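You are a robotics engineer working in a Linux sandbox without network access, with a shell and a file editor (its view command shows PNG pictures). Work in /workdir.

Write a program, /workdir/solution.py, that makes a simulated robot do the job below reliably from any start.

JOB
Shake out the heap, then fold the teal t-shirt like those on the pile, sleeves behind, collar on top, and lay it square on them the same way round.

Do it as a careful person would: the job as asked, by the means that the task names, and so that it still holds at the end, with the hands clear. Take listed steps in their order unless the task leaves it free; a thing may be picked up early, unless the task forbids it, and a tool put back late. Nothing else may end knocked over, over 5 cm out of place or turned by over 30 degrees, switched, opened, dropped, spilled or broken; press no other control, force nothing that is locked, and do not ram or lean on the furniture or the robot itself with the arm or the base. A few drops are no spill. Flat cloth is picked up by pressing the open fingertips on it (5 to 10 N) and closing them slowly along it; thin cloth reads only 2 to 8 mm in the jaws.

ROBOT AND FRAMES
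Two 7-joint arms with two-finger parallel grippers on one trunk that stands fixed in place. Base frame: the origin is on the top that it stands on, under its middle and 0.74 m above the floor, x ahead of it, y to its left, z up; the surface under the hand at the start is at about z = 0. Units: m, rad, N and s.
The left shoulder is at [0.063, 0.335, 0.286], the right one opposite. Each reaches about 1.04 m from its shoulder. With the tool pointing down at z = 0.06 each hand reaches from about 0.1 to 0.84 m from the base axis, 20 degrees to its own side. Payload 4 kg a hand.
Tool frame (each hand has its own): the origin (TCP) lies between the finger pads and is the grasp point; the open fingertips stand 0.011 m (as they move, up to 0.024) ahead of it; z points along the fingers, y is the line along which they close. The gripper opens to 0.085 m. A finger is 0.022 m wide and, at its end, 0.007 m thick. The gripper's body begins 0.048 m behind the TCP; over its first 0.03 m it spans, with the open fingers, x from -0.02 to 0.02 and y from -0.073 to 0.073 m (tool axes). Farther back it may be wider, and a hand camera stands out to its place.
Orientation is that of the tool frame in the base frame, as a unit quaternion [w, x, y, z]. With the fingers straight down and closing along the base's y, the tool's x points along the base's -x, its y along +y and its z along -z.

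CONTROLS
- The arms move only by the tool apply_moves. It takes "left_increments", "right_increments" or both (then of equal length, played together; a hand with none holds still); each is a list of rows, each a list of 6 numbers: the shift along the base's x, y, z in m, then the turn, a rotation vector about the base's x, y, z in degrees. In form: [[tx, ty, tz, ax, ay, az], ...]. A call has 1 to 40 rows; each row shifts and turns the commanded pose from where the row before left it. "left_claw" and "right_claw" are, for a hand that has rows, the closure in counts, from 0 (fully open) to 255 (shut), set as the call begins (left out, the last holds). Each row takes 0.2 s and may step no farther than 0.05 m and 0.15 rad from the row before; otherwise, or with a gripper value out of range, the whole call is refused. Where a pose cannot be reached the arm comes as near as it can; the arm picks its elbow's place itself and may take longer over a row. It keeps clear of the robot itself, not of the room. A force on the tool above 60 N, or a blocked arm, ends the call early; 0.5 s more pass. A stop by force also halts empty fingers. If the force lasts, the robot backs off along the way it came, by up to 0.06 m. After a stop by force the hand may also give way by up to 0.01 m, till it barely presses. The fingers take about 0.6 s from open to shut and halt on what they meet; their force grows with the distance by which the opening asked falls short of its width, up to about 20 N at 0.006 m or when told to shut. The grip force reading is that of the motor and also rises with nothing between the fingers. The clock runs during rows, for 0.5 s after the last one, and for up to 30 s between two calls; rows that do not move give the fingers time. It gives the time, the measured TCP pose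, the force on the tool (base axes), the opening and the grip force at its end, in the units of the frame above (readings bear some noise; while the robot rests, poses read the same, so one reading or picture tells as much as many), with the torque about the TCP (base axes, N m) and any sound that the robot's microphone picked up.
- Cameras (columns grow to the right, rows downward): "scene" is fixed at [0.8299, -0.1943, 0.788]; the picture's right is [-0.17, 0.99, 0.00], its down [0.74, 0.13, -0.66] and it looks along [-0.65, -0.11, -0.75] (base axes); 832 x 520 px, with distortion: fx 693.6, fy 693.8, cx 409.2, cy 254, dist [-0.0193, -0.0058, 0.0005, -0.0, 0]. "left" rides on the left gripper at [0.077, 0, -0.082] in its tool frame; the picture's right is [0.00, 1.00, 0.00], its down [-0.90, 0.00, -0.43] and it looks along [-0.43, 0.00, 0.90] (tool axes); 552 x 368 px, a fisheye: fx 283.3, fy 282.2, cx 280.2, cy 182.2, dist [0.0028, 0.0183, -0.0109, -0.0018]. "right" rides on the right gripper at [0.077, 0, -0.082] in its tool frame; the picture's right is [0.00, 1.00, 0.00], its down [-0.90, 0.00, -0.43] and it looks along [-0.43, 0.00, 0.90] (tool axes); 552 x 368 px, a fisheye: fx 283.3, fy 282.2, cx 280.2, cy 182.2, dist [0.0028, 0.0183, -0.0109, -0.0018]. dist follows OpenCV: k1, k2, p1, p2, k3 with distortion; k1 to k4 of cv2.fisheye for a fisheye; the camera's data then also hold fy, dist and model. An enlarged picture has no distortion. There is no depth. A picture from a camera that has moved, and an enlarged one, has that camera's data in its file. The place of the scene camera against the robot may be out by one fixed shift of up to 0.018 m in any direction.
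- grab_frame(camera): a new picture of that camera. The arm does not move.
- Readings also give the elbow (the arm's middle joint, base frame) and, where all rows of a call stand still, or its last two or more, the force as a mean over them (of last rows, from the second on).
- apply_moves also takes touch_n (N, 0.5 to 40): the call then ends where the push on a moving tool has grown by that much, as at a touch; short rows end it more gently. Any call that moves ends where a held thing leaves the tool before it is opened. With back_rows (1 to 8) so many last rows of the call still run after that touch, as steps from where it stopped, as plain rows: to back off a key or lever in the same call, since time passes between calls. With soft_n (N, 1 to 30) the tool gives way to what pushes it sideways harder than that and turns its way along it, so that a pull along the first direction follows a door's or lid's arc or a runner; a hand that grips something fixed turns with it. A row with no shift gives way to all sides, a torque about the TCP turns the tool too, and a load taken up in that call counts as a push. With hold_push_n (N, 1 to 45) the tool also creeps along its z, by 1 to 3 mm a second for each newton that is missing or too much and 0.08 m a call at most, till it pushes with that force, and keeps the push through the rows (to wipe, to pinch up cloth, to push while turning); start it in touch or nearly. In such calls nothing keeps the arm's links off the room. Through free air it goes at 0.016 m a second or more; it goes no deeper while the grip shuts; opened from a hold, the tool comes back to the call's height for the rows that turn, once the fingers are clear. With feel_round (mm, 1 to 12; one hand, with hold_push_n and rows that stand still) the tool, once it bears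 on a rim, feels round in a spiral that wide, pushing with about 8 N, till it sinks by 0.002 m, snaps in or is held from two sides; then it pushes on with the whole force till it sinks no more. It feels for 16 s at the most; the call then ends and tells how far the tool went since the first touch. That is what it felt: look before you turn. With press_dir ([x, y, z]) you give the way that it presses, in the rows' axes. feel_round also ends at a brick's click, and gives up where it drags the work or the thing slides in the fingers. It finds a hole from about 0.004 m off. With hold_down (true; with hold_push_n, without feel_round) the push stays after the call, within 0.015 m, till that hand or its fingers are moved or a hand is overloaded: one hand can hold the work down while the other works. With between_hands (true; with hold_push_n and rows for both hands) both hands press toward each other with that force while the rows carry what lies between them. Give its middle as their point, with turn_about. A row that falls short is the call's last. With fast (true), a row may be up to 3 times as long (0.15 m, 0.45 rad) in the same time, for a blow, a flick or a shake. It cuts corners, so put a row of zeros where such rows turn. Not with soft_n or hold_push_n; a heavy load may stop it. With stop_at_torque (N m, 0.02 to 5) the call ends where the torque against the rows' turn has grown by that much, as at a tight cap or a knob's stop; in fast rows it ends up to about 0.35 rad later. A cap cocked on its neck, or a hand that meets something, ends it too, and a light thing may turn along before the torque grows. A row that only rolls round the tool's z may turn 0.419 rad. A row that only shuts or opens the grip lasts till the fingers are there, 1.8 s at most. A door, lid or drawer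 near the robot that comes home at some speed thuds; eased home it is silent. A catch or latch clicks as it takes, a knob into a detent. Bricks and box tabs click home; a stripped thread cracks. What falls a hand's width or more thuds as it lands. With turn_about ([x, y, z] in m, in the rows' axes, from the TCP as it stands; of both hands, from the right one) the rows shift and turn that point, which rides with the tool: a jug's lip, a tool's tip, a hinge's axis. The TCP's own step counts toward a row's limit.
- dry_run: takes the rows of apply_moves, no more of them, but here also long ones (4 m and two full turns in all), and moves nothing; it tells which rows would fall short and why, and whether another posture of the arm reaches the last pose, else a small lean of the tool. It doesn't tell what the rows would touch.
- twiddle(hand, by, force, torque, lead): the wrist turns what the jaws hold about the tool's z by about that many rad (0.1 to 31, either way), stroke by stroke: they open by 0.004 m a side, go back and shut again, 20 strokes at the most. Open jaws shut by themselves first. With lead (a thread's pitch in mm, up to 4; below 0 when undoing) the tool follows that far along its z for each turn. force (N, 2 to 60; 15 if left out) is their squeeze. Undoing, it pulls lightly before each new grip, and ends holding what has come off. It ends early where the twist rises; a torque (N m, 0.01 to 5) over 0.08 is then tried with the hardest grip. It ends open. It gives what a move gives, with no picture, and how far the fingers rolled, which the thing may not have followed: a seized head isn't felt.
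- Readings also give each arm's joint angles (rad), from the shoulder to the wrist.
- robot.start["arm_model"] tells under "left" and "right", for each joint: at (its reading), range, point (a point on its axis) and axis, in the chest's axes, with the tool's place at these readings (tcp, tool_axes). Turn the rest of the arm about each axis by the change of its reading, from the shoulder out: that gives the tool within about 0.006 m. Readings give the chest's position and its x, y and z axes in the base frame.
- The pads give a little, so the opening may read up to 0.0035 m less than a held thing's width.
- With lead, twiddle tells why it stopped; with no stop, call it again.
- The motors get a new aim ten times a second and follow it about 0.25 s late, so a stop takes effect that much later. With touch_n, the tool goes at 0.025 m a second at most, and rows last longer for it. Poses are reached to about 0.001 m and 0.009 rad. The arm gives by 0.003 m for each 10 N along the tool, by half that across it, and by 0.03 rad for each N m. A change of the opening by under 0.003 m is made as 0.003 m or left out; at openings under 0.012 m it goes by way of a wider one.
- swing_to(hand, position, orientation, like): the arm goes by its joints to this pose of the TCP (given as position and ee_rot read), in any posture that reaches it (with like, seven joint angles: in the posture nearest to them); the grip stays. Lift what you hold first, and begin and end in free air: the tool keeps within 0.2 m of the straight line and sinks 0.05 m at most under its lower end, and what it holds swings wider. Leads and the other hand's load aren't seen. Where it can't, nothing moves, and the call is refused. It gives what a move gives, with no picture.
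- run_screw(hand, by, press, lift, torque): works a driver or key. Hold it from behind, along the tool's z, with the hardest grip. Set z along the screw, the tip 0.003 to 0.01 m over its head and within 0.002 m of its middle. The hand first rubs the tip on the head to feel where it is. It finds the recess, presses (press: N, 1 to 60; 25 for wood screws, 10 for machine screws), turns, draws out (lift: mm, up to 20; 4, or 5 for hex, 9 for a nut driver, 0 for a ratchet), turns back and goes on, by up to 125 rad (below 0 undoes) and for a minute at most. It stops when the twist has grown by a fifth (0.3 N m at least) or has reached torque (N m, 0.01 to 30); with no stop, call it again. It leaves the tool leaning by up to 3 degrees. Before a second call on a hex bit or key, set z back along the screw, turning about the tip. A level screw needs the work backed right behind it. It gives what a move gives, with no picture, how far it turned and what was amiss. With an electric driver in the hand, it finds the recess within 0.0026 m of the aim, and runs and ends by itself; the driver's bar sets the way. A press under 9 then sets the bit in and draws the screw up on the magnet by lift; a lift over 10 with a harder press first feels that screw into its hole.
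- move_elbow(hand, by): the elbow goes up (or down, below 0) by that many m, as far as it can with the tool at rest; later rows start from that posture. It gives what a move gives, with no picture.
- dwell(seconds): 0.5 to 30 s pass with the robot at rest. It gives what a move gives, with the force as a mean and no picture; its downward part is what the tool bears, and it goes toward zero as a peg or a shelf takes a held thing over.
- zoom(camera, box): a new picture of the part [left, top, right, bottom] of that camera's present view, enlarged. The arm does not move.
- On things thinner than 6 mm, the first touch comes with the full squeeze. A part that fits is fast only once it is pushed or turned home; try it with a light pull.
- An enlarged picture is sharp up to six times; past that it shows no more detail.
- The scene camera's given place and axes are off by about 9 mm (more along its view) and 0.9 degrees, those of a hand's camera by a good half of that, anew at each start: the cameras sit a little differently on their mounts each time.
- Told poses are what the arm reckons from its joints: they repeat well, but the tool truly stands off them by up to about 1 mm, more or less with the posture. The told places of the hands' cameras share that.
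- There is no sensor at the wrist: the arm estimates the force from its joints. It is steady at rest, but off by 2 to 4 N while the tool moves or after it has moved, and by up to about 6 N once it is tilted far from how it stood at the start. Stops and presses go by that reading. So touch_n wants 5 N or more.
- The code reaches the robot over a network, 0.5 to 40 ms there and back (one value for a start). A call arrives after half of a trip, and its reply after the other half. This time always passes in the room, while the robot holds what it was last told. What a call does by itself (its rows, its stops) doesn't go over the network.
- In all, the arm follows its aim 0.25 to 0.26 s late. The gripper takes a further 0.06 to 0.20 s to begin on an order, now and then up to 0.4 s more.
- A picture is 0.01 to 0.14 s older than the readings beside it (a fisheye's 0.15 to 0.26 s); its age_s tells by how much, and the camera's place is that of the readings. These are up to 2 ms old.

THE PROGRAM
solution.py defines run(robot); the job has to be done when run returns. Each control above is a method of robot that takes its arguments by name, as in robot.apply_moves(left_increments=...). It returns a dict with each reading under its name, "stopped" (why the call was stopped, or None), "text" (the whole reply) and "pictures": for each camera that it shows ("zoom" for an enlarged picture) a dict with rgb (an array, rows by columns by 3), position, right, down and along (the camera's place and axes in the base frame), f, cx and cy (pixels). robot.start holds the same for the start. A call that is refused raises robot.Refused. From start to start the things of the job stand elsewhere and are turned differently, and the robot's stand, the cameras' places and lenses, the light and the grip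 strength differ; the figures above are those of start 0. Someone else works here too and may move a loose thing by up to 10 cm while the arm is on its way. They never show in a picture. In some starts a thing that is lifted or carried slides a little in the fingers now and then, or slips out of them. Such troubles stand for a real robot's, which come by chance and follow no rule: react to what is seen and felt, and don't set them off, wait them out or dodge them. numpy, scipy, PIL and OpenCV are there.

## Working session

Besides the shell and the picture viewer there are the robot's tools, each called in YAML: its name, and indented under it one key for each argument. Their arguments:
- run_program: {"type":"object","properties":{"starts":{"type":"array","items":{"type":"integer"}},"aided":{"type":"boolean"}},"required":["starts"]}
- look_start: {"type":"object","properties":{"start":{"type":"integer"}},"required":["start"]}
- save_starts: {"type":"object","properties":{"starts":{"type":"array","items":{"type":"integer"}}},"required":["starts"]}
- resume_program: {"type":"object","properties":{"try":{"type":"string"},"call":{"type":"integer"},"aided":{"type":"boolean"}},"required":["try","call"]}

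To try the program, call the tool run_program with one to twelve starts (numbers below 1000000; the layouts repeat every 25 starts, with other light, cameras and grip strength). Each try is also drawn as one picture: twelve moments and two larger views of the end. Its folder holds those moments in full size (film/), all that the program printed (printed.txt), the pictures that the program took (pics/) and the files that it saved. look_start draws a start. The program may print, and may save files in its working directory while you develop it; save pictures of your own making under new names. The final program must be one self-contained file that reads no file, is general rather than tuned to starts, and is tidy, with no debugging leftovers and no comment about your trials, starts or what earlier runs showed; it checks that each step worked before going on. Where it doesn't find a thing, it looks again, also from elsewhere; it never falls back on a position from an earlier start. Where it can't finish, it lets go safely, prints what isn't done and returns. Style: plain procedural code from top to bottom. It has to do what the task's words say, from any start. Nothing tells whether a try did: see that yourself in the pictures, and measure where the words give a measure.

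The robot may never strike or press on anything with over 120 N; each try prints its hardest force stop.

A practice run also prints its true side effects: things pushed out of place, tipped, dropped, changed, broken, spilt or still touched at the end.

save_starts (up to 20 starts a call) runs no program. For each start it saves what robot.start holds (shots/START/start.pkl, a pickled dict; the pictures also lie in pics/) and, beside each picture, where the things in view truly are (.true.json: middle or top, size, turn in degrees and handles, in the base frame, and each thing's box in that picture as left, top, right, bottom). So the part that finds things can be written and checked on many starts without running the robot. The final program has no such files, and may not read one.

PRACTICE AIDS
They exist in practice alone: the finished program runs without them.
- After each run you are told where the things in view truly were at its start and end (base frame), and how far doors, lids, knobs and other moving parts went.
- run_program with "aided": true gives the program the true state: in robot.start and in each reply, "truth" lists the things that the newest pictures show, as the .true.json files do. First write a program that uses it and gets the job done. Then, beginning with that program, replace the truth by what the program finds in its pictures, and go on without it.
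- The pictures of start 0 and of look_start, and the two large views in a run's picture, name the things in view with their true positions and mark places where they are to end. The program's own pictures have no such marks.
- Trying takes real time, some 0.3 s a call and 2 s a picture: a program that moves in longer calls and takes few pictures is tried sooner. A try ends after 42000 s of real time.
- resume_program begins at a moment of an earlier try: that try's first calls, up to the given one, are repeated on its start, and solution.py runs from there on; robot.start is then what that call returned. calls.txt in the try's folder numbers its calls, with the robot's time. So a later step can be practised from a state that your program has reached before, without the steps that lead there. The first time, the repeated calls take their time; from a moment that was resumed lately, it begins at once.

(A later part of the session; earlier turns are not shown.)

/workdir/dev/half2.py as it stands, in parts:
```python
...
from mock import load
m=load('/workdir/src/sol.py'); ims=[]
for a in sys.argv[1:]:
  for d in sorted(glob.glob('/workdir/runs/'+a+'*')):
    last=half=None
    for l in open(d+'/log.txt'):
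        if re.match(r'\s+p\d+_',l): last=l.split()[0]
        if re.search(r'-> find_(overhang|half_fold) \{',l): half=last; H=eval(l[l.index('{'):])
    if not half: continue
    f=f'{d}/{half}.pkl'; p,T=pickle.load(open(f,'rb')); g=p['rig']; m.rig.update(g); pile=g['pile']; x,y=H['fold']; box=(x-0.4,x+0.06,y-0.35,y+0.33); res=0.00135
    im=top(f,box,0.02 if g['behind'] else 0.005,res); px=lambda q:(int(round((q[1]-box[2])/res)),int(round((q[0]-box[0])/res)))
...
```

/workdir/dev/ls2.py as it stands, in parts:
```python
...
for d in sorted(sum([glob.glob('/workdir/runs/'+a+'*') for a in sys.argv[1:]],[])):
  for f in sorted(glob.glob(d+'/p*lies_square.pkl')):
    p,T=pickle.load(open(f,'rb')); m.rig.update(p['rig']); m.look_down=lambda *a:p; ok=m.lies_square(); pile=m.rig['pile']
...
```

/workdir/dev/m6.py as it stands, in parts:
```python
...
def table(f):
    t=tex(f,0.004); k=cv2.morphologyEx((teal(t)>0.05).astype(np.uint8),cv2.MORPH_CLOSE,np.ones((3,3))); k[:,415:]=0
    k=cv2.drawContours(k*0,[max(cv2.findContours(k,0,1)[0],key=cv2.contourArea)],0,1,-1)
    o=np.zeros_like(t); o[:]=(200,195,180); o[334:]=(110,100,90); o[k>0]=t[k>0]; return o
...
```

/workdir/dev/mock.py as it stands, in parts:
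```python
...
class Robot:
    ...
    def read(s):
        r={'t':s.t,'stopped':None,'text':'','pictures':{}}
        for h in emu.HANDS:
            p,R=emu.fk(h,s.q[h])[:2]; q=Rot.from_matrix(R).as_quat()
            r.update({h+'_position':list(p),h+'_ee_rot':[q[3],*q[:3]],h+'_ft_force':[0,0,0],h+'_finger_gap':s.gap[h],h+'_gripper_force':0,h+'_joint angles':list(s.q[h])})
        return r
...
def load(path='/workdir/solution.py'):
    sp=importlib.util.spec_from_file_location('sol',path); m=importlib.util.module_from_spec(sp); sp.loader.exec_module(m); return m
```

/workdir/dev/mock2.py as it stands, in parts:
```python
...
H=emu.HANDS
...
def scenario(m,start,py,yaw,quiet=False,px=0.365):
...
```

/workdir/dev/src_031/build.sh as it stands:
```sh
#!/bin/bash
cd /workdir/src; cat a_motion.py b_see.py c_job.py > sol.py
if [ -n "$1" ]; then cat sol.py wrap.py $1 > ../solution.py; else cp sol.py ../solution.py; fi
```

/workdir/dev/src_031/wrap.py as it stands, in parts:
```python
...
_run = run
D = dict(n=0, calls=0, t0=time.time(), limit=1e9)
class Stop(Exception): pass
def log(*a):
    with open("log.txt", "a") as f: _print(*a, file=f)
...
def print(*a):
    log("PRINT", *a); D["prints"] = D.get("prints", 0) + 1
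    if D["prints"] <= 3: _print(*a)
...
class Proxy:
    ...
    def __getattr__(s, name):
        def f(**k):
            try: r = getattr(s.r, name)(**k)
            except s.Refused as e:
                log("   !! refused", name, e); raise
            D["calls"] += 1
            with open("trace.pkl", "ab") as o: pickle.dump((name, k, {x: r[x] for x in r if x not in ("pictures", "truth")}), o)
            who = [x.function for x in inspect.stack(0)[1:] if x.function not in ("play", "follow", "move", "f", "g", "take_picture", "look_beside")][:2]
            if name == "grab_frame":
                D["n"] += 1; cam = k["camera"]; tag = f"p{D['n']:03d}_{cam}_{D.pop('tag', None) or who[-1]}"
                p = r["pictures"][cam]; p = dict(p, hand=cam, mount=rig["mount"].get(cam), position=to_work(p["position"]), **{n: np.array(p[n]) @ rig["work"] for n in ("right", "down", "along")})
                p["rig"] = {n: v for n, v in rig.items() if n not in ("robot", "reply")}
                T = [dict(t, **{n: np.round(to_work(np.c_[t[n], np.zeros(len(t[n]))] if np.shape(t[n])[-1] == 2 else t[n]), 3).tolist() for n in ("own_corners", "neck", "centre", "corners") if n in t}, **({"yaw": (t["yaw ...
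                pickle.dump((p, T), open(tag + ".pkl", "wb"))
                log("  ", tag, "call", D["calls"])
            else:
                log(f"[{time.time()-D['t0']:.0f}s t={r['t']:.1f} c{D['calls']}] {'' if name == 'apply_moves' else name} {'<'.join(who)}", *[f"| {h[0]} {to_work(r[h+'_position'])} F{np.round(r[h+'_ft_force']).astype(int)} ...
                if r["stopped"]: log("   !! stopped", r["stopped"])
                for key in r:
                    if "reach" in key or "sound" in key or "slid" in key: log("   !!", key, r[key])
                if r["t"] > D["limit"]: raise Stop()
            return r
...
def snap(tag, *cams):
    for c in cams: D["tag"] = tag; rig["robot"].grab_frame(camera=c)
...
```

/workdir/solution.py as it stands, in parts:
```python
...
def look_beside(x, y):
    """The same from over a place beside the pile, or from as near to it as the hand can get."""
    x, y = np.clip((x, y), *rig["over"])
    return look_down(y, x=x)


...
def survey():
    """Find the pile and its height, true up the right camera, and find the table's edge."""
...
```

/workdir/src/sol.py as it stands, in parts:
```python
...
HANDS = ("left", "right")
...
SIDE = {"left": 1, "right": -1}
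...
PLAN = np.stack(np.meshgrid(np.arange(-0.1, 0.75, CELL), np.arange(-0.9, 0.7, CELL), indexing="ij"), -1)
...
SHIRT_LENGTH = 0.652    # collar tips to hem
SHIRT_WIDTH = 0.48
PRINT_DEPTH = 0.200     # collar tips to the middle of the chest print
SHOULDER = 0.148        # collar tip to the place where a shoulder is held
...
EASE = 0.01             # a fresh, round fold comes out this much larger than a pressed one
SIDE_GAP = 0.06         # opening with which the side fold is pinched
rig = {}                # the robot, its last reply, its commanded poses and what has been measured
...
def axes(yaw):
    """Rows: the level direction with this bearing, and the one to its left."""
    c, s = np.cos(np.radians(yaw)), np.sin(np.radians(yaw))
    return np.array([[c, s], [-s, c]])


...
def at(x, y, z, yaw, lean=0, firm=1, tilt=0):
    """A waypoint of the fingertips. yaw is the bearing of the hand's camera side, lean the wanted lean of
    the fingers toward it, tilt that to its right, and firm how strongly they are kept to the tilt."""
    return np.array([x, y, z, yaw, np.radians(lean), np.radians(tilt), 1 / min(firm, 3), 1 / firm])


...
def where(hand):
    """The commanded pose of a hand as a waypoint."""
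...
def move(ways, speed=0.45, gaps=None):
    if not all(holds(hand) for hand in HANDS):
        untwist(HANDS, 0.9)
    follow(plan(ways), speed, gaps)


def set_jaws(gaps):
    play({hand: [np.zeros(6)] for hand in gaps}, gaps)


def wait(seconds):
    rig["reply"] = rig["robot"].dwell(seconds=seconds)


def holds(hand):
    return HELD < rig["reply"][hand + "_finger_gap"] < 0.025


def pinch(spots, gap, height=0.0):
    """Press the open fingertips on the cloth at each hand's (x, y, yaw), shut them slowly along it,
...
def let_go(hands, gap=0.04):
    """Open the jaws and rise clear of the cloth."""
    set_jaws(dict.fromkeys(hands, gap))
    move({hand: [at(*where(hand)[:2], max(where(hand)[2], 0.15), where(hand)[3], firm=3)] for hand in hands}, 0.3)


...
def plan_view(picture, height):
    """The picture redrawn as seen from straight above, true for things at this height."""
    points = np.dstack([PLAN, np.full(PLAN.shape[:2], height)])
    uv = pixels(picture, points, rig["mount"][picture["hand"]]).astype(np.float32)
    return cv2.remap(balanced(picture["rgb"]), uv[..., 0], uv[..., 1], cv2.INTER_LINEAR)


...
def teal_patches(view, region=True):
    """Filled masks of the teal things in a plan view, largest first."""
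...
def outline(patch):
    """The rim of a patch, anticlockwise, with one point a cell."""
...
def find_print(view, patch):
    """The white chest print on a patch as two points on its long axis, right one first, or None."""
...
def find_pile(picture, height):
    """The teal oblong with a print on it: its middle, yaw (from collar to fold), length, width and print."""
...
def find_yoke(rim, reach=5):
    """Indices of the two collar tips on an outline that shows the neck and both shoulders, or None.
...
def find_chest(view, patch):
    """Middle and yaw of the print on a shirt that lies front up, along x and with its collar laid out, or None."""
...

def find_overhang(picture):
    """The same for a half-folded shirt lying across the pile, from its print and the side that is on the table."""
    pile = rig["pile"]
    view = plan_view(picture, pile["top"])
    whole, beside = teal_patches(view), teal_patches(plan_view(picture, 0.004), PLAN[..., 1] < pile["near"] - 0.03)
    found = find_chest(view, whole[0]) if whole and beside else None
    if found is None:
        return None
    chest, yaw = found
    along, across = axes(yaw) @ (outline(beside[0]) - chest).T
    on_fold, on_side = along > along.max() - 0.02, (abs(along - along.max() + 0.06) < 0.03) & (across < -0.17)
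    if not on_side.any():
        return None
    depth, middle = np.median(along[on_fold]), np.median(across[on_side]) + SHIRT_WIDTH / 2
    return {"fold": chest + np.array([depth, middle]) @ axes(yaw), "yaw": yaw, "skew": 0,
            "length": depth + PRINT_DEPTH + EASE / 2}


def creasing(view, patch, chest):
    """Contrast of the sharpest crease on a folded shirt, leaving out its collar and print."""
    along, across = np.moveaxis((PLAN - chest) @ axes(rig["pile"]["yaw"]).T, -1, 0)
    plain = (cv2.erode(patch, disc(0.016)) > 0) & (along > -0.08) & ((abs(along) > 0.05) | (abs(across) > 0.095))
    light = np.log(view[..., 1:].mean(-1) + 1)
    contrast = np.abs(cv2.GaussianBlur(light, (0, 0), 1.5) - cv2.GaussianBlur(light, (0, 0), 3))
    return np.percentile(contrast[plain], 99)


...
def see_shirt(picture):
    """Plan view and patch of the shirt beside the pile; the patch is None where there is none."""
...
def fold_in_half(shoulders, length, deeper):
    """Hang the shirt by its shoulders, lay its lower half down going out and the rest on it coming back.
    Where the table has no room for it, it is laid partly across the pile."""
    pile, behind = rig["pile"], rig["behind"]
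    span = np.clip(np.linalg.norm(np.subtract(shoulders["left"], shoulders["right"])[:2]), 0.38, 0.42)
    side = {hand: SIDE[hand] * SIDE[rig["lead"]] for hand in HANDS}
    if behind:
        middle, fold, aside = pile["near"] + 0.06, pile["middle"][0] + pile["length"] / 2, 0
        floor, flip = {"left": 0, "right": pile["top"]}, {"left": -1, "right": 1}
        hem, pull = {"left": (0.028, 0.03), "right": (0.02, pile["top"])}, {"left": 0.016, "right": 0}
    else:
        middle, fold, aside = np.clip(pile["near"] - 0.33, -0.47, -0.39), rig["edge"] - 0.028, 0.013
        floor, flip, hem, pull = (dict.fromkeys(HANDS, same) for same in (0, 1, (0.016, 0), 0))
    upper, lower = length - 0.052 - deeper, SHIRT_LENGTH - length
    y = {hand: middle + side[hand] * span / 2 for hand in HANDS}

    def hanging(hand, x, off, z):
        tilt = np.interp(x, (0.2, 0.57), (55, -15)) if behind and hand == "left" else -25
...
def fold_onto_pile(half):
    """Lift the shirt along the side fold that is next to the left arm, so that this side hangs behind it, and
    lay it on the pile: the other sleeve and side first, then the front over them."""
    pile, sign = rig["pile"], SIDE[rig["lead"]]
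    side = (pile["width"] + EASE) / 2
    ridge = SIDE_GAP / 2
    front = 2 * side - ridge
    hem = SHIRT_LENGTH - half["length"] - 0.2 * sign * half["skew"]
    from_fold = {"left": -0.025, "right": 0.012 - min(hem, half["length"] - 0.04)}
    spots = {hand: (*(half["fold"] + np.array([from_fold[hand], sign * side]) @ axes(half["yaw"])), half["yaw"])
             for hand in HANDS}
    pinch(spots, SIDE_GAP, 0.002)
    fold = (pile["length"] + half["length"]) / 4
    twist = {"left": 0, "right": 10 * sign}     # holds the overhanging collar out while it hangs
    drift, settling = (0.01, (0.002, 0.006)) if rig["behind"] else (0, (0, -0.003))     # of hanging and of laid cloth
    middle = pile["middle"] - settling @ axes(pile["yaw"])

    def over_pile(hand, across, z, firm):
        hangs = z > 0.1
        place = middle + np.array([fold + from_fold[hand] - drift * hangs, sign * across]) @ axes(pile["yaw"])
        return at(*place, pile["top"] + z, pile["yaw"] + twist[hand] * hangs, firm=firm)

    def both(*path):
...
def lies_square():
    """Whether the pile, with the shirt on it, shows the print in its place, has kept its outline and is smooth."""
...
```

View /workdir/pics/m.png

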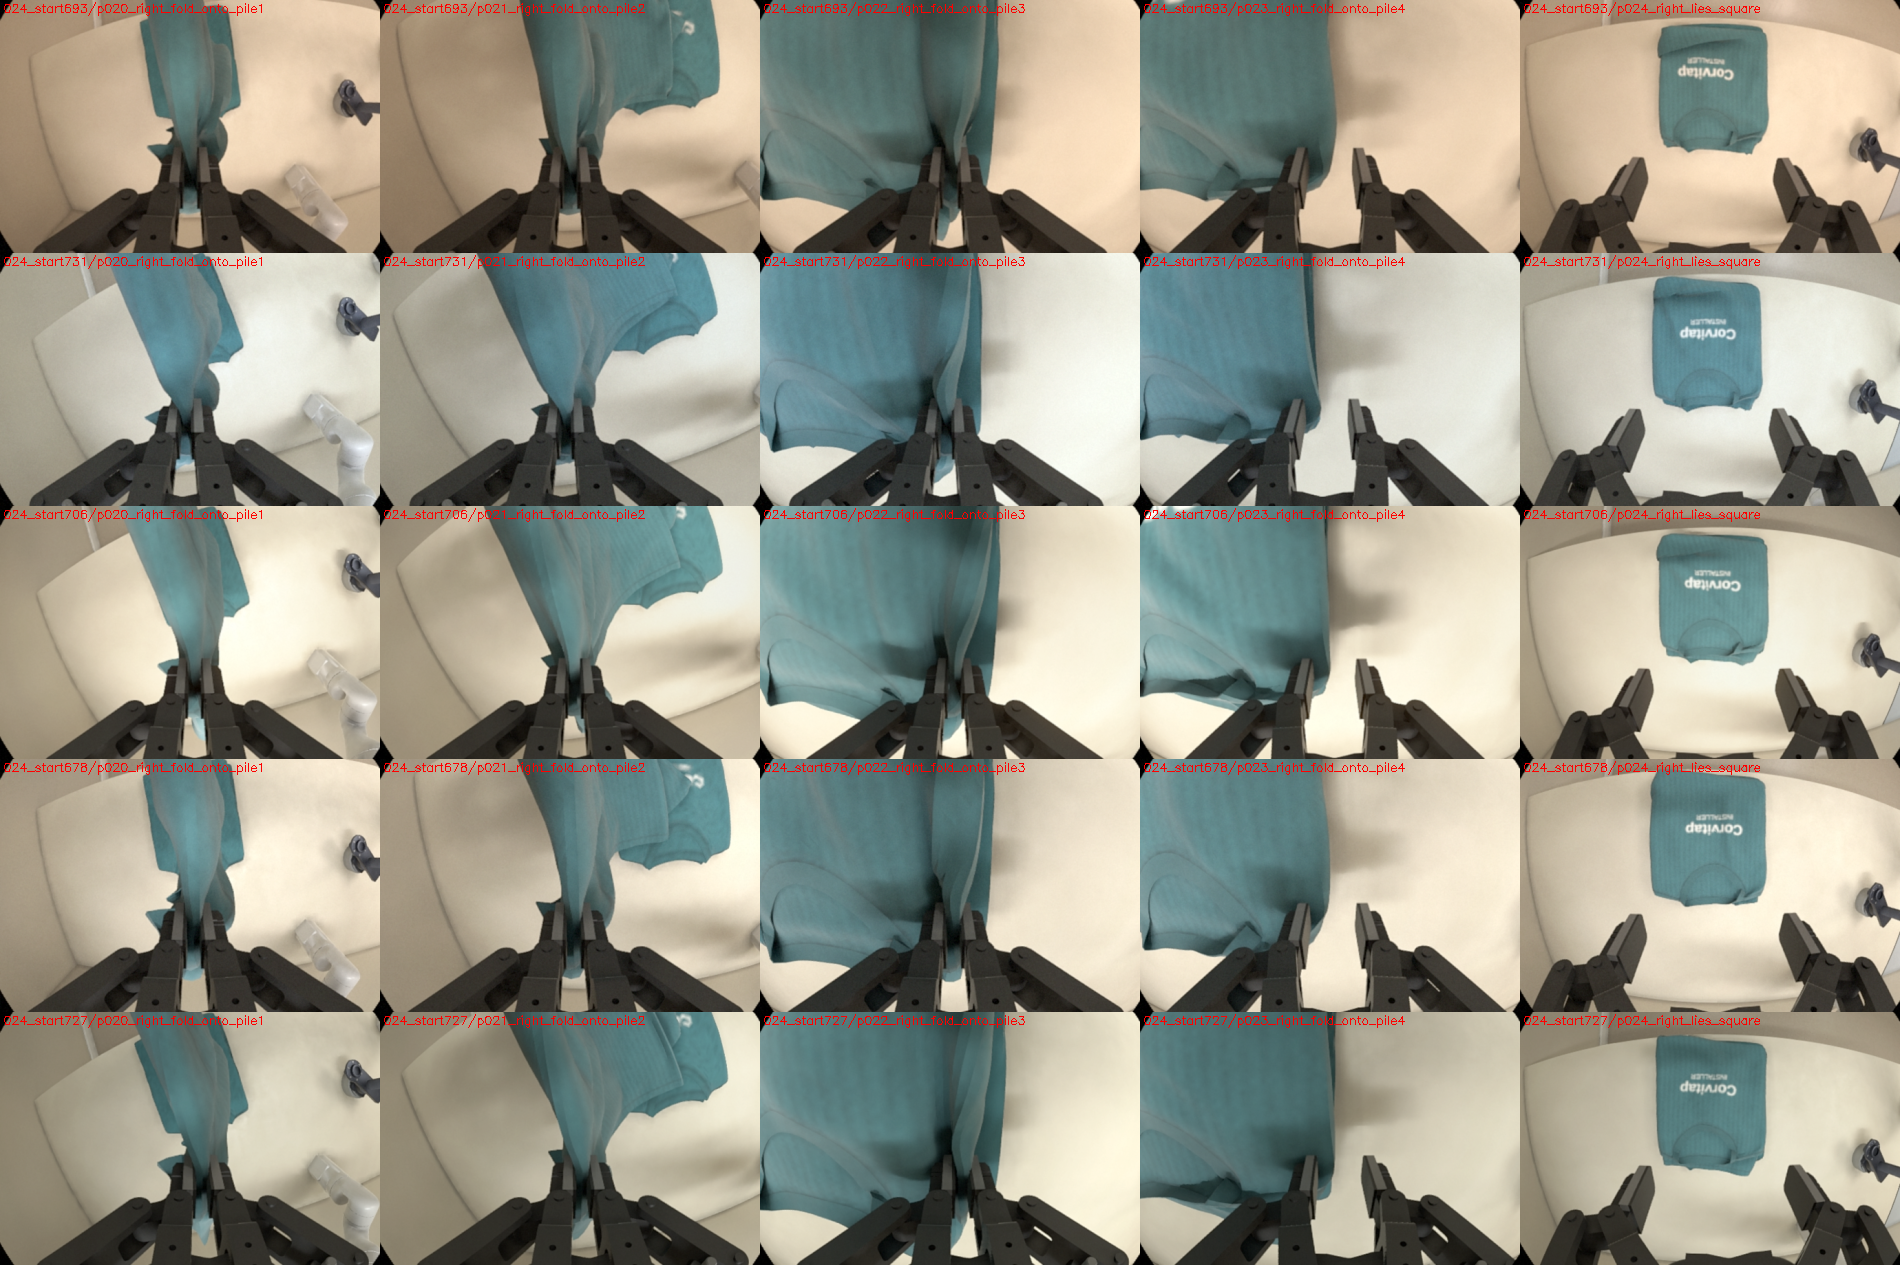

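```bash
cd /workdir/dev; cat > est.py <<'EOF'
import sys,glob,pickle,re,numpy as np
from mock import load
m=load('/workdir/src/sol.py'); np.set_printoptions(precision=0,suppress=True,linewidth=200); R=[]
for b in sys.argv[1:]:
  for d in sorted(glob.glob('/workdir/runs/'+b+'*')):
    f=sorted(glob.glob(d+'/p*lies_square.pkl'))
    if not f: continue
    last=half=None
    for l in open(d+'/log.txt'):
        if re.match(r'\s+p\d+_',l): last=l.split()[0]
        if last and last in f[-1]: break
        if re.search(r'-> find_(overhang|half_fold) \{',l): half=last; H=eval(l[l.index('{'):])
    p,T=pickle.load(open(f'{d}/{half}.pkl','rb')); m.rig.update(p['rig']); s=[t for t in T if 'neck' in t]; pile=m.rig['pile']; B=m.rig['behind']; sg=-1 if B else 1
    if not s: continue
    s=s[0]; side=(pile['width']+0.01)/2; A=m.axes(H['yaw']); hem=0.652-H['length']-0.2*sg*H['skew']; ff=0.012-min(hem,H['length']-0.04)
    loc=lambda q:(np.array(q)[...,:2]-H['fold'])@A.T*[1,-sg]+[0,side]   # origin on the pinch line, y toward the far side
    v=m.plan_view(p,0.004); rim=loc(m.outline(m.teal_patches(v,m.PLAN[...,1]<pile['near']-0.03)[0])); on=abs(rim[:,1])<0.012
    top,bot=np.median(rim[on&(rim[:,0]<-0.15),0]),np.median(rim[on&(rim[:,0]>-0.15),0])
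    hc=loc(s['own_corners'][:2]); hc=hc[np.argsort(hc[:,1])]; hemx=np.interp(0,hc[:,1],hc[:,0]); nk=loc(s['neck'])
    vv=m.plan_view(p,pile['top'] if B else 0.004); P=m.teal_patches(vv)[0] if B else m.see_shirt(p)[1]; ch=loc(m.find_print(vv,P).mean(0)); r=m.outline(P); yk=m.find_yoke(r,2); yk=loc(r[np.array(yk)%len(r)].mean(0)) if yk else np.zeros(2)
    p,T=pickle.load(open(f[-1],'rb')); m.rig.update(p['rig']); pile=m.rig['pile']; s=[t for t in T if 'neck' in t][0]
    fl=lambda q:(np.array(q)[...,:2]-pile['middle'])@m.axes(pile['yaw']).T*[1,-sg]
    now=m.find_pile(p,pile['top']+0.015); c=fl(s['corners'])
    row=1000*np.r_[H['length'],H['yaw']/100,bot-top,bot,ff-top,ff-hemx,2*bot-top-hemx,nk,yk-nk,ch[1],fl(s['neck']),fl(now['print'].mean(0))[1],c[c[:,0]>0,0].mean()-fl(s['neck'])[0]]
    fmt='len %d yaw %3d line %d bot %3d | over %2d inhem %2d sum %d | neck %4d %3d yoke %4d %4d chest %3d | final neck %4d %3d print %3d L %d'; print(d[-4:],'NB'[int(B)],fmt%tuple(row)); R.append(row)
  print(b,'mean',fmt%tuple(np.median(R,0))); R=[]
EOF
python est.py 027 030 031 032
```

```text
t825 N len 359 yaw -16 line 331 bot   0 | over 51 inhem 25 sum 636 | neck -349 136 yoke  -11    1 chest 142 | final neck -180  -3 print   3 L 353
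t826 N len 355 yaw   1 line 341 bot   0 | over 57 inhem 20 sum 645 | neck -363 141 yoke  363 -141 chest 141 | final neck -189   6 print   4 L 351
t829 N len 355 yaw   3 line 330 bot   1 | over 52 inhem 23 sum 632 | neck -354 146 yoke   -8   -2 chest 139 | final neck -185   7 print   1 L 347
t830 N len 343 yaw   1 line 324 bot   2 | over 35 inhem 22 sum 636 | neck -340 139 yoke  340 -139 chest 139 | final neck -179   4 print   4 L 350
t832 N len 367 yaw   0 line 336 bot   2 | over 73 inhem 30 sum 629 | neck -356 141 yoke  -12    1 chest 136 | final neck -170  11 print  -4 L 345
t833 N len 341 yaw -12 line 334 bot   0 | over 45 inhem 32 sum 656 | neck -351 141 yoke  253 -270 chest 140 | final neck -187  -2 print   8 L 348
t834 N len 366 yaw   2 line 340 bot   2 | over 75 inhem 39 sum 643 | neck -360 144 yoke   -7    0 chest 136 | final neck -188   1 print   0 L 344
t835 N len 345 yaw  14 line 328 bot   5 | over 39 inhem 28 sum 645 | neck -342 145 yoke  -11    0 chest 140 | final neck -178   8 print   8 L 342
t836 N len 356 yaw -28 line 325 bot  -2 | over 41 inhem 24 sum 634 | neck -355 135 yoke  355 -135 chest 140 | final neck -183  -5 print  -1 L 344
t837 N len 363 yaw  17 line 331 bot   1 | over 67 inhem 36 sum 631 | neck -353 144 yoke  -11   -2 chest 137 | final neck -180   5 print  -6 L 351
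t838 N len 351 yaw   7 line 332 bot   2 | over 54 inhem 35 sum 646 | neck -349 144 yoke  349 -144 chest 139 | final neck -178   4 print   1 L 345
t839 N len 344 yaw  16 line 327 bot   3 | over 41 inhem 13 sum 627 | neck -342 143 yoke  342 -143 chest 139 | final neck -177  -1 print   1 L 342
027 mean len 355 yaw   2 line 331 bot   2 | over 51 inhem 26 sum 636 | neck -352 142 yoke  122  -69 chest 139 | final neck -180   4 print   1 L 346
1202 B len 355 yaw   8 line 326 bot   2 | over 38 inhem 15 sum 629 | neck -335 117 yoke  258 -258 chest 127 | final neck -168  -7 print   3 L 355
1206 B len 348 yaw  25 line 318 bot   1 | over 25 inhem 13 sum 624 | neck -337 151 yoke  337 -151 chest 141 | final neck -164  12 print   4 L 349
1218 B len 352 yaw  31 line 331 bot   2 | over 40 inhem 18 sum 640 | neck -350 150 yoke  350 -150 chest 142 | final neck -175  17 print  13 L 359
1228 B len 360 yaw  25 line 326 bot   3 | over 43 inhem 15 sum 624 | neck -342 140 yoke   -3   -1 chest 133 | final neck -170   9 print   3 L 338
1231 B len 342 yaw  40 line 320 bot   1 | over 28 inhem  4 sum 616 | neck -331 133 yoke  331 -133 chest 130 | final neck -168   4 print   2 L 357
1243 B len 353 yaw  23 line 326 bot   3 | over 36 inhem 17 sum 633 | neck -336 139 yoke  336 -139 chest 138 | final neck -167   6 print   7 L 355
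1252 B len 354 yaw  33 line 336 bot   8 | over 43 inhem 11 sum 641 | neck -348 132 yoke  348 -132 chest 132 | final neck -180  -4 print   1 L 351
1253 B len 352 yaw  18 line 326 bot   4 | over 33 inhem 19 sum 637 | neck -340 138 yoke  340 -138 chest 132 | final neck -164  10 print   4 L 346
1268 B len 342 yaw  18 line 315 bot   4 | over 20 inhem 17 sum 628 | neck -335 140 yoke  335 -140 chest 140 | final neck -164   7 print   2 L 346
030 mean len 352 yaw  25 line 326 bot   3 | over 36 inhem 15 sum 629 | neck -337 139 yoke  336 -139 chest 133 | final neck -168   7 print   3 L 351
1306 B len 355 yaw  -5 line 319 bot   2 | over 31 inhem 12 sum 620 | neck -333 132 yoke  333 -132 chest 127 | final neck -166  -6 print  -5 L 345
1318 B len 350 yaw   5 line 324 bot   3 | over 32 inhem 12 sum 629 | neck -340 143 yoke  340 -143 chest 136 | final neck -167  10 print   2 L 359
1328 B len 367 yaw -26 line 334 bot   1 | over 60 inhem 17 sum 625 | neck -346 126 yoke  346 -126 chest 120 | final neck -175 -10 print -15 L 359
1393 B len 350 yaw   0 line 326 bot   6 | over 30 inhem  7 sum 628 | neck -341 124 yoke  341 -124 chest 128 | final neck -177 -11 print   3 L 361
031 mean len 352 yaw  -2 line 325 bot   3 | over 32 inhem 12 sum 626 | neck -341 129 yoke  341 -129 chest 128 | final neck -171  -8 print  -1 L 359
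1402 B len 377 yaw -21 line 336 bot   1 | over 72 inhem 31 sum 632 | neck -351 143 yoke  351 -143 chest 136 | final neck -188   0 print   0 L 362
1403 B len 347 yaw  10 line 331 bot   3 | over 35 inhem 11 sum 639 | neck -337 141 yoke  337 -141 chest 138 | final neck -171   5 print   7 L 333
1406 B len 379 yaw -33 line 338 bot   0 | over 77 inhem 35 sum 634 | neck -351 122 yoke   -8   -3 chest 123 | final neck -180 -19 print  -4 L 338
1418 B len 369 yaw -32 line 332 bot   1 | over 60 inhem 24 sum 628 | neck -351 147 yoke  351 -147 chest 135 | final neck -184   8 print   3 L 361
1427 B len 350 yaw -18 line 327 bot   3 | over 35 inhem 13 sum 633 | neck -341 125 yoke  341 -125 chest 130 | final neck -179 -23 print  -5 L 345
1428 B len 376 yaw -29 line 340 bot   1 | over 75 inhem 25 sum 631 | neck -354 138 yoke  270 -253 chest 132 | final neck -190  -3 print  -6 L 342
1431 B len 344 yaw   0 line 324 bot   0 | over 30 inhem  6 sum 624 | neck -333 128 yoke  333 -128 chest 131 | final neck -174  -7 print  -7 L 337
1443 B len 357 yaw  13 line 342 bot   2 | over 57 inhem  7 sum 635 | neck -351 132 yoke  351 -132 chest 120 | final neck -186   0 print -11 L 361
1452 B len 362 yaw -18 line 329 bot   2 | over 49 inhem 23 sum 633 | neck -339 148 yoke  339 -148 chest 136 | final neck -179   8 print   0 L 363
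1453 B len 342 yaw  73 line 327 bot   9 | over 27 inhem 17 sum 644 | neck -320 149 yoke  320 -149 chest 141 | final neck -178  14 print  19 L 354
1456 B len 372 yaw -26 line 335 bot   0 | over 68 inhem 28 sum 632 | neck -353 145 yoke  353 -145 chest 134 | final neck -186   9 print   4 L 363
1468 B len 373 yaw -23 line 333 bot   1 | over 65 inhem 20 sum 622 | neck -355 140 yoke  355 -140 chest 126 | final neck -191  -5 print -10 L 363
032 mean len 365 yaw -20 line 333 bot   1 | over 58 inhem 22 sum 632 | neck -351 141 yoke  340 -142 chest 133 | final neck -182   0 print  -2 L 357
```

```bash
cd /workdir/dev; cat > est2.py <<'EOF'
import sys,glob,pickle,re,numpy as np
from mock import load
m=load('/workdir/src/sol.py'); np.set_printoptions(precision=1,suppress=True,linewidth=200); R={}
for b in sys.argv[1:]:
  for d in sorted(glob.glob('/workdir/runs/'+b+'*')):
    last=half=None
    for l in open(d+'/log.txt'):
        if re.match(r'\s+p\d+_',l): last=l.split()[0]
        if re.search(r'-> find_(overhang|half_fold) \{',l): half=last; H=eval(l[l.index('{'):])
    if not half: continue
    p,T=pickle.load(open(f'{d}/{half}.pkl','rb')); m.rig.update(p['rig']); s=[t for t in T if 'neck' in t]; pile=m.rig['pile']; B=m.rig['behind']; sg=-1 if B else 1
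    vv=m.plan_view(p,pile['top'] if B else 0.004); P=m.teal_patches(vv)[0] if B else m.see_shirt(p)[1]; F=m.find_chest(vv,P)
    if not s or not F: continue
    chest,yaw=F; loc=lambda q:(np.array(q)[...,:2]-chest)@m.axes(yaw).T
    if B: P=m.teal_patches(m.plan_view(p,0.01))[0]
    r=loc(m.outline(P)); nk=loc(s[0]['neck']); tips=[]
    for k in (-1,1):
        q=r[(r[:,1]*k>0.03)&(r[:,1]*k<0.12)]; tips.append(q[np.argmin(q[:,0]-0.1*k*q[:,1])])
    tips=np.array(tips); row=1000*np.r_[nk,tips[:,1]-nk[1],tips[:,1].mean()-nk[1],tips[:,0]-nk[0],s[0]['neck'][2]]; R.setdefault(B,[]).append(row)
    if abs(row[4])>7: print(d[-4:],B,row)
for B in R: print(B,len(R[B]),np.mean(R[B],0),np.std(R[B],0))
EOF
python est2.py 025 026 027 030 031 032
```

```text
t752 True [-204.6    2.5  -61.    84.4   11.7    5.   -17.5   33. ]
t753 True [-183.9   -0.5  -63.1   92.8   14.9   -7.7  -29.9   38. ]
t756 True [-185.7    3.2  -61.5   96.    17.3   -2.6  -28.    30. ]
t768 True [-207.1    5.9  -58.5   73.1    7.3    9.5  -12.    34. ]
t777 True [-183.7    7.9  -68.8   86.9    9.1   -8.6  -30.1   40. ]
t793 True [-201.5   10.   -62.    82.8   10.4   -0.5  -16.1   39. ]
t800 False [-186.4    3.5  -71.4  115.8   22.2  -13.6  -30.8    7. ]
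t801 False [-197.6   -0.3 -115.2   89.1  -13.   -17.4  -11.6    9. ]
t808 False [-136.9    9.9 -129.3   91.8  -18.7  -44.5  -48.3   18. ]
t812 False [-133.2    8.1  -50.6  111.1   30.2  -58.6  -78.    10. ]
1202 True [-185.5  -10.1  -60.    90.5   15.2    2.2  -31.5   39. ]
1206 True [-193.3    9.7  -64.4   86.1   10.8    2.6  -19.    34. ]
1218 True [-202.9    7.8  -60.4   85.4   12.5    1.9  -16.1   30. ]
1227 True [-197.6    5.7  -64.3   87.9   11.8   -2.6  -19.3   30. ]
1228 True [-186.3    7.1  -67.8   86.     9.1   -6.8  -20.6   17. ]
1231 True [-193.9    3.   -60.4   77.5    8.5    1.2  -18.2   32. ]
1243 True [-187.4    0.9  -62.7   91.9   14.6   -1.3  -28.4   34. ]
1252 True [-199.3   -0.5  -62.8   82.1    9.6    2.5  -19.2   29. ]
1253 True [-193.5    5.3  -62.2   87.2   12.5    3.6  -20.9   34. ]
1268 True [-198.2   -0.4  -58.9   80.3   10.7    7.4  -17.9   35. ]
1306 True [-183.3    4.4  -63.3   81.8    9.2    2.2  -24.7   25. ]
1318 True [-194.5    7.   -62.7   80.7    9.    -4.5  -19.1   20. ]
1393 True [-196.3   -3.6  -61.5   76.6    7.6    4.4  -17.7   20. ]
1403 True [-194.7    2.7  -60.9   86.3   12.7   -3.5  -21.5   23. ]
1427 True [-195.1   -5.2  -62.3   77.2    7.5   -3.9  -25.6   20. ]
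1431 True [-193.6   -2.6  -63.4   84.1   10.3   -5.   -25.7   21. ]
False 28 [-185.5    3.2  -77.    78.     0.5  -16.1  -18.3    4.7] [22.5  3.6 18.1 14.2  8.7 13.5 17.9  4.4]
True 33 [-190.6    4.5  -63.8   81.7    8.9   -4.   -21.9   23.5] [ 7.8  5.4  3.9  6.3  3.7  7.   5.8 11. ]
```

```bash
cd /workdir/src; python - <<'EOF'
b=open('b_see.py').read()
old=b[b.index("def find_overhang"):b.index("def creasing")]
new='''def find_overhang(picture):
    """The same for a half-folded shirt lying across the pile, from its print and the side that is on the table."""
    pile = rig["pile"]
    view = plan_view(picture, pile["top"])
    high, low = teal_patches(view), teal_patches(plan_view(picture, 0.004))
    found = find_chest(view, high[0]) if high and low else None
    if found is None:
        return None
    chest, yaw = found
    along, across = axes(yaw) @ (outline(low[0]) - chest).T
    if across[along > 0].min() > -0.19:
        return None
    step = 0.18 * pile["top"]   # cloth taken up by the way down from the pile
    on_side_fold = abs(across - step + (pile["width"] + EASE) / 2) < 0.012
    shoulder, depth = np.percentile(along[on_side_fold], [25, 75])
    return {"fold": chest + np.array([depth, step]) @ axes(yaw), "yaw": yaw, "skew": 0,
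            "length": depth - shoulder + COLLAR_RISE}


'''
b=b.replace(old,new); open('b_see.py','w').write(b)
a=open('a_motion.py').read()
a=a.replace("SHIRT_WIDTH = 0.48\n","COLLAR_RISE = 0.028     # collar tips above the shoulders at the side folds\n"); open('a_motion.py','w').write(a)
c=open('c_job.py').read()
c=c.replace('{"left": 0.016, "right": 0}','{"left": 0.008, "right": 0}')
c=c.replace('"right": 0.012 - min(hem, half["length"] - 0.04)}','"right": max(0.008 - hem, 0.052 - half["length"])}')
c=c.replace("(0.01, (0.002, 0.006))","(0.007, (0.002, 0.006))")
open('c_job.py','w').write(c)
EOF
cat > x10.py <<'EOF'
VAR = [{}, dict(yaw=20), dict(yaw=-20), dict(lean=25), dict(lean=-18), dict(dx=0.009), dict(dz=-0.016, dy=-0.012), dict(rtilt=-45)]
STARTS = [1477, 1478, 1481, 1493, 1502, 1503, 1506, 1518, 1527, 1528, 1531, 1543, 2]
def fold_onto_pile(half):
    pile, sign = rig["pile"], SIDE[rig["lead"]]
    side = (pile["width"] + EASE) / 2; ridge = SIDE_GAP / 2; front = 2 * side - ridge
    hem = SHIRT_LENGTH - half["length"]
    from_fold = {"left": -0.025, "right": max(0.008 - hem, 0.052 - half["length"])}
    spots = {hand: (*(half["fold"] + np.array([from_fold[hand], sign * side]) @ axes(half["yaw"])), half["yaw"]) for hand in HANDS}
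    pinch(spots, SIDE_GAP, 0.002)
    fold = (pile["length"] + half["length"]) / 4; twist = {"left": 0, "right": 10 * sign}
    drift = 0.007; middle = pile["middle"] - (0.002, 0.006) @ axes(pile["yaw"])
    k = STARTS.index(D["start"]); order = [(k + i * (1, 3, 5, 7)[k % 4]) % 8 for i in range(8)]; log("ORDER", order)
    for i, n in enumerate(order):
        v = VAR[n]
        def over_pile(hand, across, z, firm):
            hangs = z > 0.1; L = hangs and hand == "left"; R = hangs and hand == "right"
            place = middle + np.array([fold + from_fold[hand] - drift * hangs + L * v.get("dx", 0), sign * across + L * v.get("dy", 0)]) @ axes(pile["yaw"])
            p = at(*place, pile["top"] + z + L * v.get("dz", 0), pile["yaw"] + twist[hand] * hangs + L * v.get("yaw", 0), L * v.get("lean", 0), firm, R * v.get("rtilt", 0))
            if L and "lean" in v: p[6] = 0.1
            return p
        both = lambda *path: {hand: [over_pile(hand, *point) for point in path] for hand in HANDS}
        ways = both((0.185 - side, front + 0.23, 1))
        if i: spots = {hand: (*where(hand)[:2], pile["yaw"]) for hand in HANDS}
        move({hand: [at(x, y - sign * 0.05, 0.2, yaw + twist[hand]), at(x, y, 0.52, yaw + twist[hand])] + ways[hand] for hand, (x, y, yaw) in spots.items()}, 0.24)
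        wait(1.5); snap(f"hang{n}", "left")
        move(both((0.08 - side, front + 0.12, 1), (-0.052 - side, front + 0.046, 1)), 0.18)
        ways = both((-0.042 - side, front + 0.02, 1), (side - ridge - 0.052, 0.06, 3))
        ways["left"][-1][5], ways["left"][-1][7] = np.radians(-35), 0.05
        move(ways, 0.18); snap(f"laid{n}", "left")
        if not all(holds(h) for h in HANDS): raise Stop()
    move(both((side - ridge + 0.003, 0.014, 30)), 0.18)
    set_jaws(dict.fromkeys(HANDS, 0.03))
    move(both((side + 0.01, 0.03, 3)), 0.1)
    let_go(HANDS, 0.03)
    lies_square(); raise Stop()
def experiment(robot):
    D["limit"] = 330
    _run(robot)
EOF
./build.sh x10.py; cd ../dev; python names.py; cat mockx.py; cat > est3.py <<'EOF'
import sys,glob,pickle,re,numpy as np
from mock import load
m=load('/workdir/src/sol.py'); np.set_printoptions(precision=1,suppress=True,linewidth=200); R=[]
for b in sys.argv[1:]:
  for d in sorted(glob.glob('/workdir/runs/'+b+'*')):
    last=half=None
    for l in open(d+'/log.txt'):
        if re.match(r'\s+p\d+_',l): last=l.split()[0]
        if re.search(r'-> find_(overhang) ',l): half=last
    if not half: continue
    p,T=pickle.load(open(f'{d}/{half}.pkl','rb')); m.rig.update(p['rig']); s=[t for t in T if 'neck' in t]; H=m.find_overhang(p)
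    if not H: print(d[-4:],None,end=' '); continue
    if not s: continue
    s=s[0]; loc=lambda q:(np.array(q)[...,:2]-H['fold'])@m.axes(H['yaw']).T+[0,0.14]; hc=loc(s['own_corners'][:2]); hc=hc[np.argsort(hc[:,1])]
    R.append(1000*np.r_[H['length'],loc(s['neck'])+[H['length'],0],max(0.008-0.652+H['length'],0.052-H['length'])-np.interp(0,hc[:,1],hc[:,0])])
print(len(R),'len, neck dx, neck y, inhem',np.mean(R,0),np.std(R,0),np.min(R,0),np.max(R,0))
EOF
python est3.py 029 030 031 032
```

```text
unused: []
"""run a dev build's overridden fold_in_half through the kinematic mock"""
import sys; sys.path.insert(0,'/workdir/dev')
from mock2 import *
m=load('/workdir/solution.py'); m.log=lambda *a:None; m.snap=lambda *a:None; m.D['start']=int(sys.argv[4]); real=m._run; m._run=lambda r:None; m.experiment(None); m.run=real
start,py,yaw=int(sys.argv[1]),float(sys.argv[2]),float(sys.argv[3]); r=scenario(m,start,py,yaw,len(sys.argv)>5)
m.survey(); m.look_beside(0.43,-0.39); t=r.t
m.fold_in_half({'right':(0.2,-0.085,-12),'left':(0.5,-0.35,-70)} if r.turned else {'left':(0.23,-0.145,-20),'right':(0.5,-0.44,-76)},0.357)
print(r.t-t); print(*r.bad,sep='\n')
t=r.t; m.fold_onto_pile(dict(fold=np.array([0.52,0.06 if r.turned else -0.4]),yaw=0,length=.357)); print(r.t-t,*r.bad,sep='\n')
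1102 None 1106 None 1302 None 1327 None 1331 None 1368 None 26 len, neck dx, neck y, inhem [356.5  11.2 138.   14.8] [6.6 5.  5.8 8. ] [344.6   2.6 123.3  -2.1] [368.4  26.4 147.5  34. ]
```

```bash
cd /workdir/dev; cat > m13.py <<'EOF'
import sys; sys.path.insert(0,'/workdir/dev')
from mock2 import *
m=load('/workdir/solution.py'); m.log=lambda *a:None; m.D['start']=int(sys.argv[2]); m.run=m._run
def snap(tag,*a):
    F=m.rig['aim']['left'][1]; G=m.rig['aim']['right'][1]; print(tag,'x-axis',np.round(np.degrees(np.arcsin(F[1:,0]))),'z-axis',np.round(np.degrees(np.arcsin(F[:2,2]))),'right z',np.round(np.degrees(np.arcsin(G[:2,2]))),end=' | ' if 'hang' in tag else '\n')
m.snap=snap; m.lies_square=lambda:True
r=scenario(m,2,float(sys.argv[1]),0,True); m.survey(); m.look_beside(0.43,-0.39); t=r.t
try: m.fold_onto_pile(dict(fold=np.array([0.52,0.06]),yaw=0,length=.357,skew=0))
except m.Stop: pass
print(r.t-t,*[b[:150] for b in r.bad],sep='\n')
EOF
python m13.py 0.17 1477;  python m13.py 0.13 1478 | tail -3
```

```text
hang0 x-axis [-3.  6.] z-axis [ 6. 47.] right z [11.  6.] | laid0 x-axis [-0.  1.] z-axis [ 1. 35.] right z [0. 0.]
hang1 x-axis [14. 14.] z-axis [-1. 49.] right z [10.  7.] | laid1 x-axis [-1.  3.] z-axis [ 3. 35.] right z [0. 0.]
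hang2 x-axis [-19.  -2.] z-axis [13. 46.] right z [10.  7.] | laid2 x-axis [ 0. -1.] z-axis [-1. 35.] right z [0. 0.]
hang3 x-axis [-8. 20.] z-axis [20. 44.] right z [10.  7.] | laid3 x-axis [-1.  3.] z-axis [ 3. 35.] right z [0. 0.]
hang4 x-axis [  6. -13.] z-axis [-13.  50.] right z [10.  7.] | laid4 x-axis [ 1. -2.] z-axis [-2. 35.] right z [0. 0.]
hang5 x-axis [-3.  6.] z-axis [ 6. 48.] right z [10.  8.] | laid5 x-axis [-0.  1.] z-axis [ 1. 35.] right z [0. 0.]
hang6 x-axis [-2.  5.] z-axis [ 5. 44.] right z [10.  7.] | laid6 x-axis [-0.  1.] z-axis [ 1. 35.] right z [0. 0.]
hang7 x-axis [-3.  6.] z-axis [ 6. 48.] right z [ 6. 24.] | laid7 x-axis [-0.  1.] z-axis [ 1. 35.] right z [0. 7.]
93.45217287108984
 40 t=100.1 fold_onto_pi r10 gap 0.10 wall 0.12 lamp 0.35 mast 0.028 0.242 lim j3 -0.19 j6 0.02 [0.5  0.333 0.338] 81 [-0.8 -1.3 -3.2 0.4 -1.1 0.3 2.5
 41 t=102.8 fold_onto_pi r11 gap 0.11 wall 0.12 lamp 0.53 mast 0.061 0.242 lim j3 -0.11 j6 0.13 [0.513 0.092 0.118] 35 [-0.4 -1. -2.7 1.2 -0.7 0.5 1.9
 48 t=124.5 fold_onto_pi r11 gap 0.12 wall 0.12 lamp 0.33 mast 0.088 0.242 lim j3 0.38 j6 -0.03 [0.505 0.09 0.519] 45 [-0.6 -0.7 -2.6 0.4 -0.5 1.2 1.6
 49 t=128.5 fold_onto_pi r10 gap 0.14 wall 0.12 lamp 0.35 mast 0.090 0.242 lim j3 0.26 j6 -0.02 [0.504 0.321 0.325] 72 [-0.6 -1.2 -2.8 0.4 -0.7 0.3 1.
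 51 t=134.1 fold_onto_pi r12 gap 0.12 wall 0.12 lamp 0.35 mast 0.085 0.162 lim j3 0.40 j6 -0.02 [0.504 0.101 0.534] 48 [-0.6 -0.7 -2.6 0.4 -0.5 1.2 1.
 48 t=123.8 fold_onto_pi r11 gap 0.10 wall 0.12 lamp 0.33 mast 0.022 0.216 lim j3 0.19 j6 -0.03 [0.499 0.064 0.535] 46 [-0.7 -0.7 -2.9 0.5 -0.6 1.3 1.
 51 t=133.2 fold_onto_pi r11 gap 0.11 wall 0.12 lamp 0.33 mast 0.087 0.212 lim j3 0.32 j6 -0.04 [0.505 0.052 0.52 ] 40 [-0.5 -0.7 -2.6 0.5 -0.5 1.4 1.
 52 t=137.2 fold_onto_pi r10 gap 0.13 wall 0.12 lamp 0.34 mast 0.088 0.238 lim j3 0.35 j6 -0.04 [0.504 0.283 0.329] 62 [-0.6 -1.1 -2.7 0.4 -0.6 0.6 1.
```

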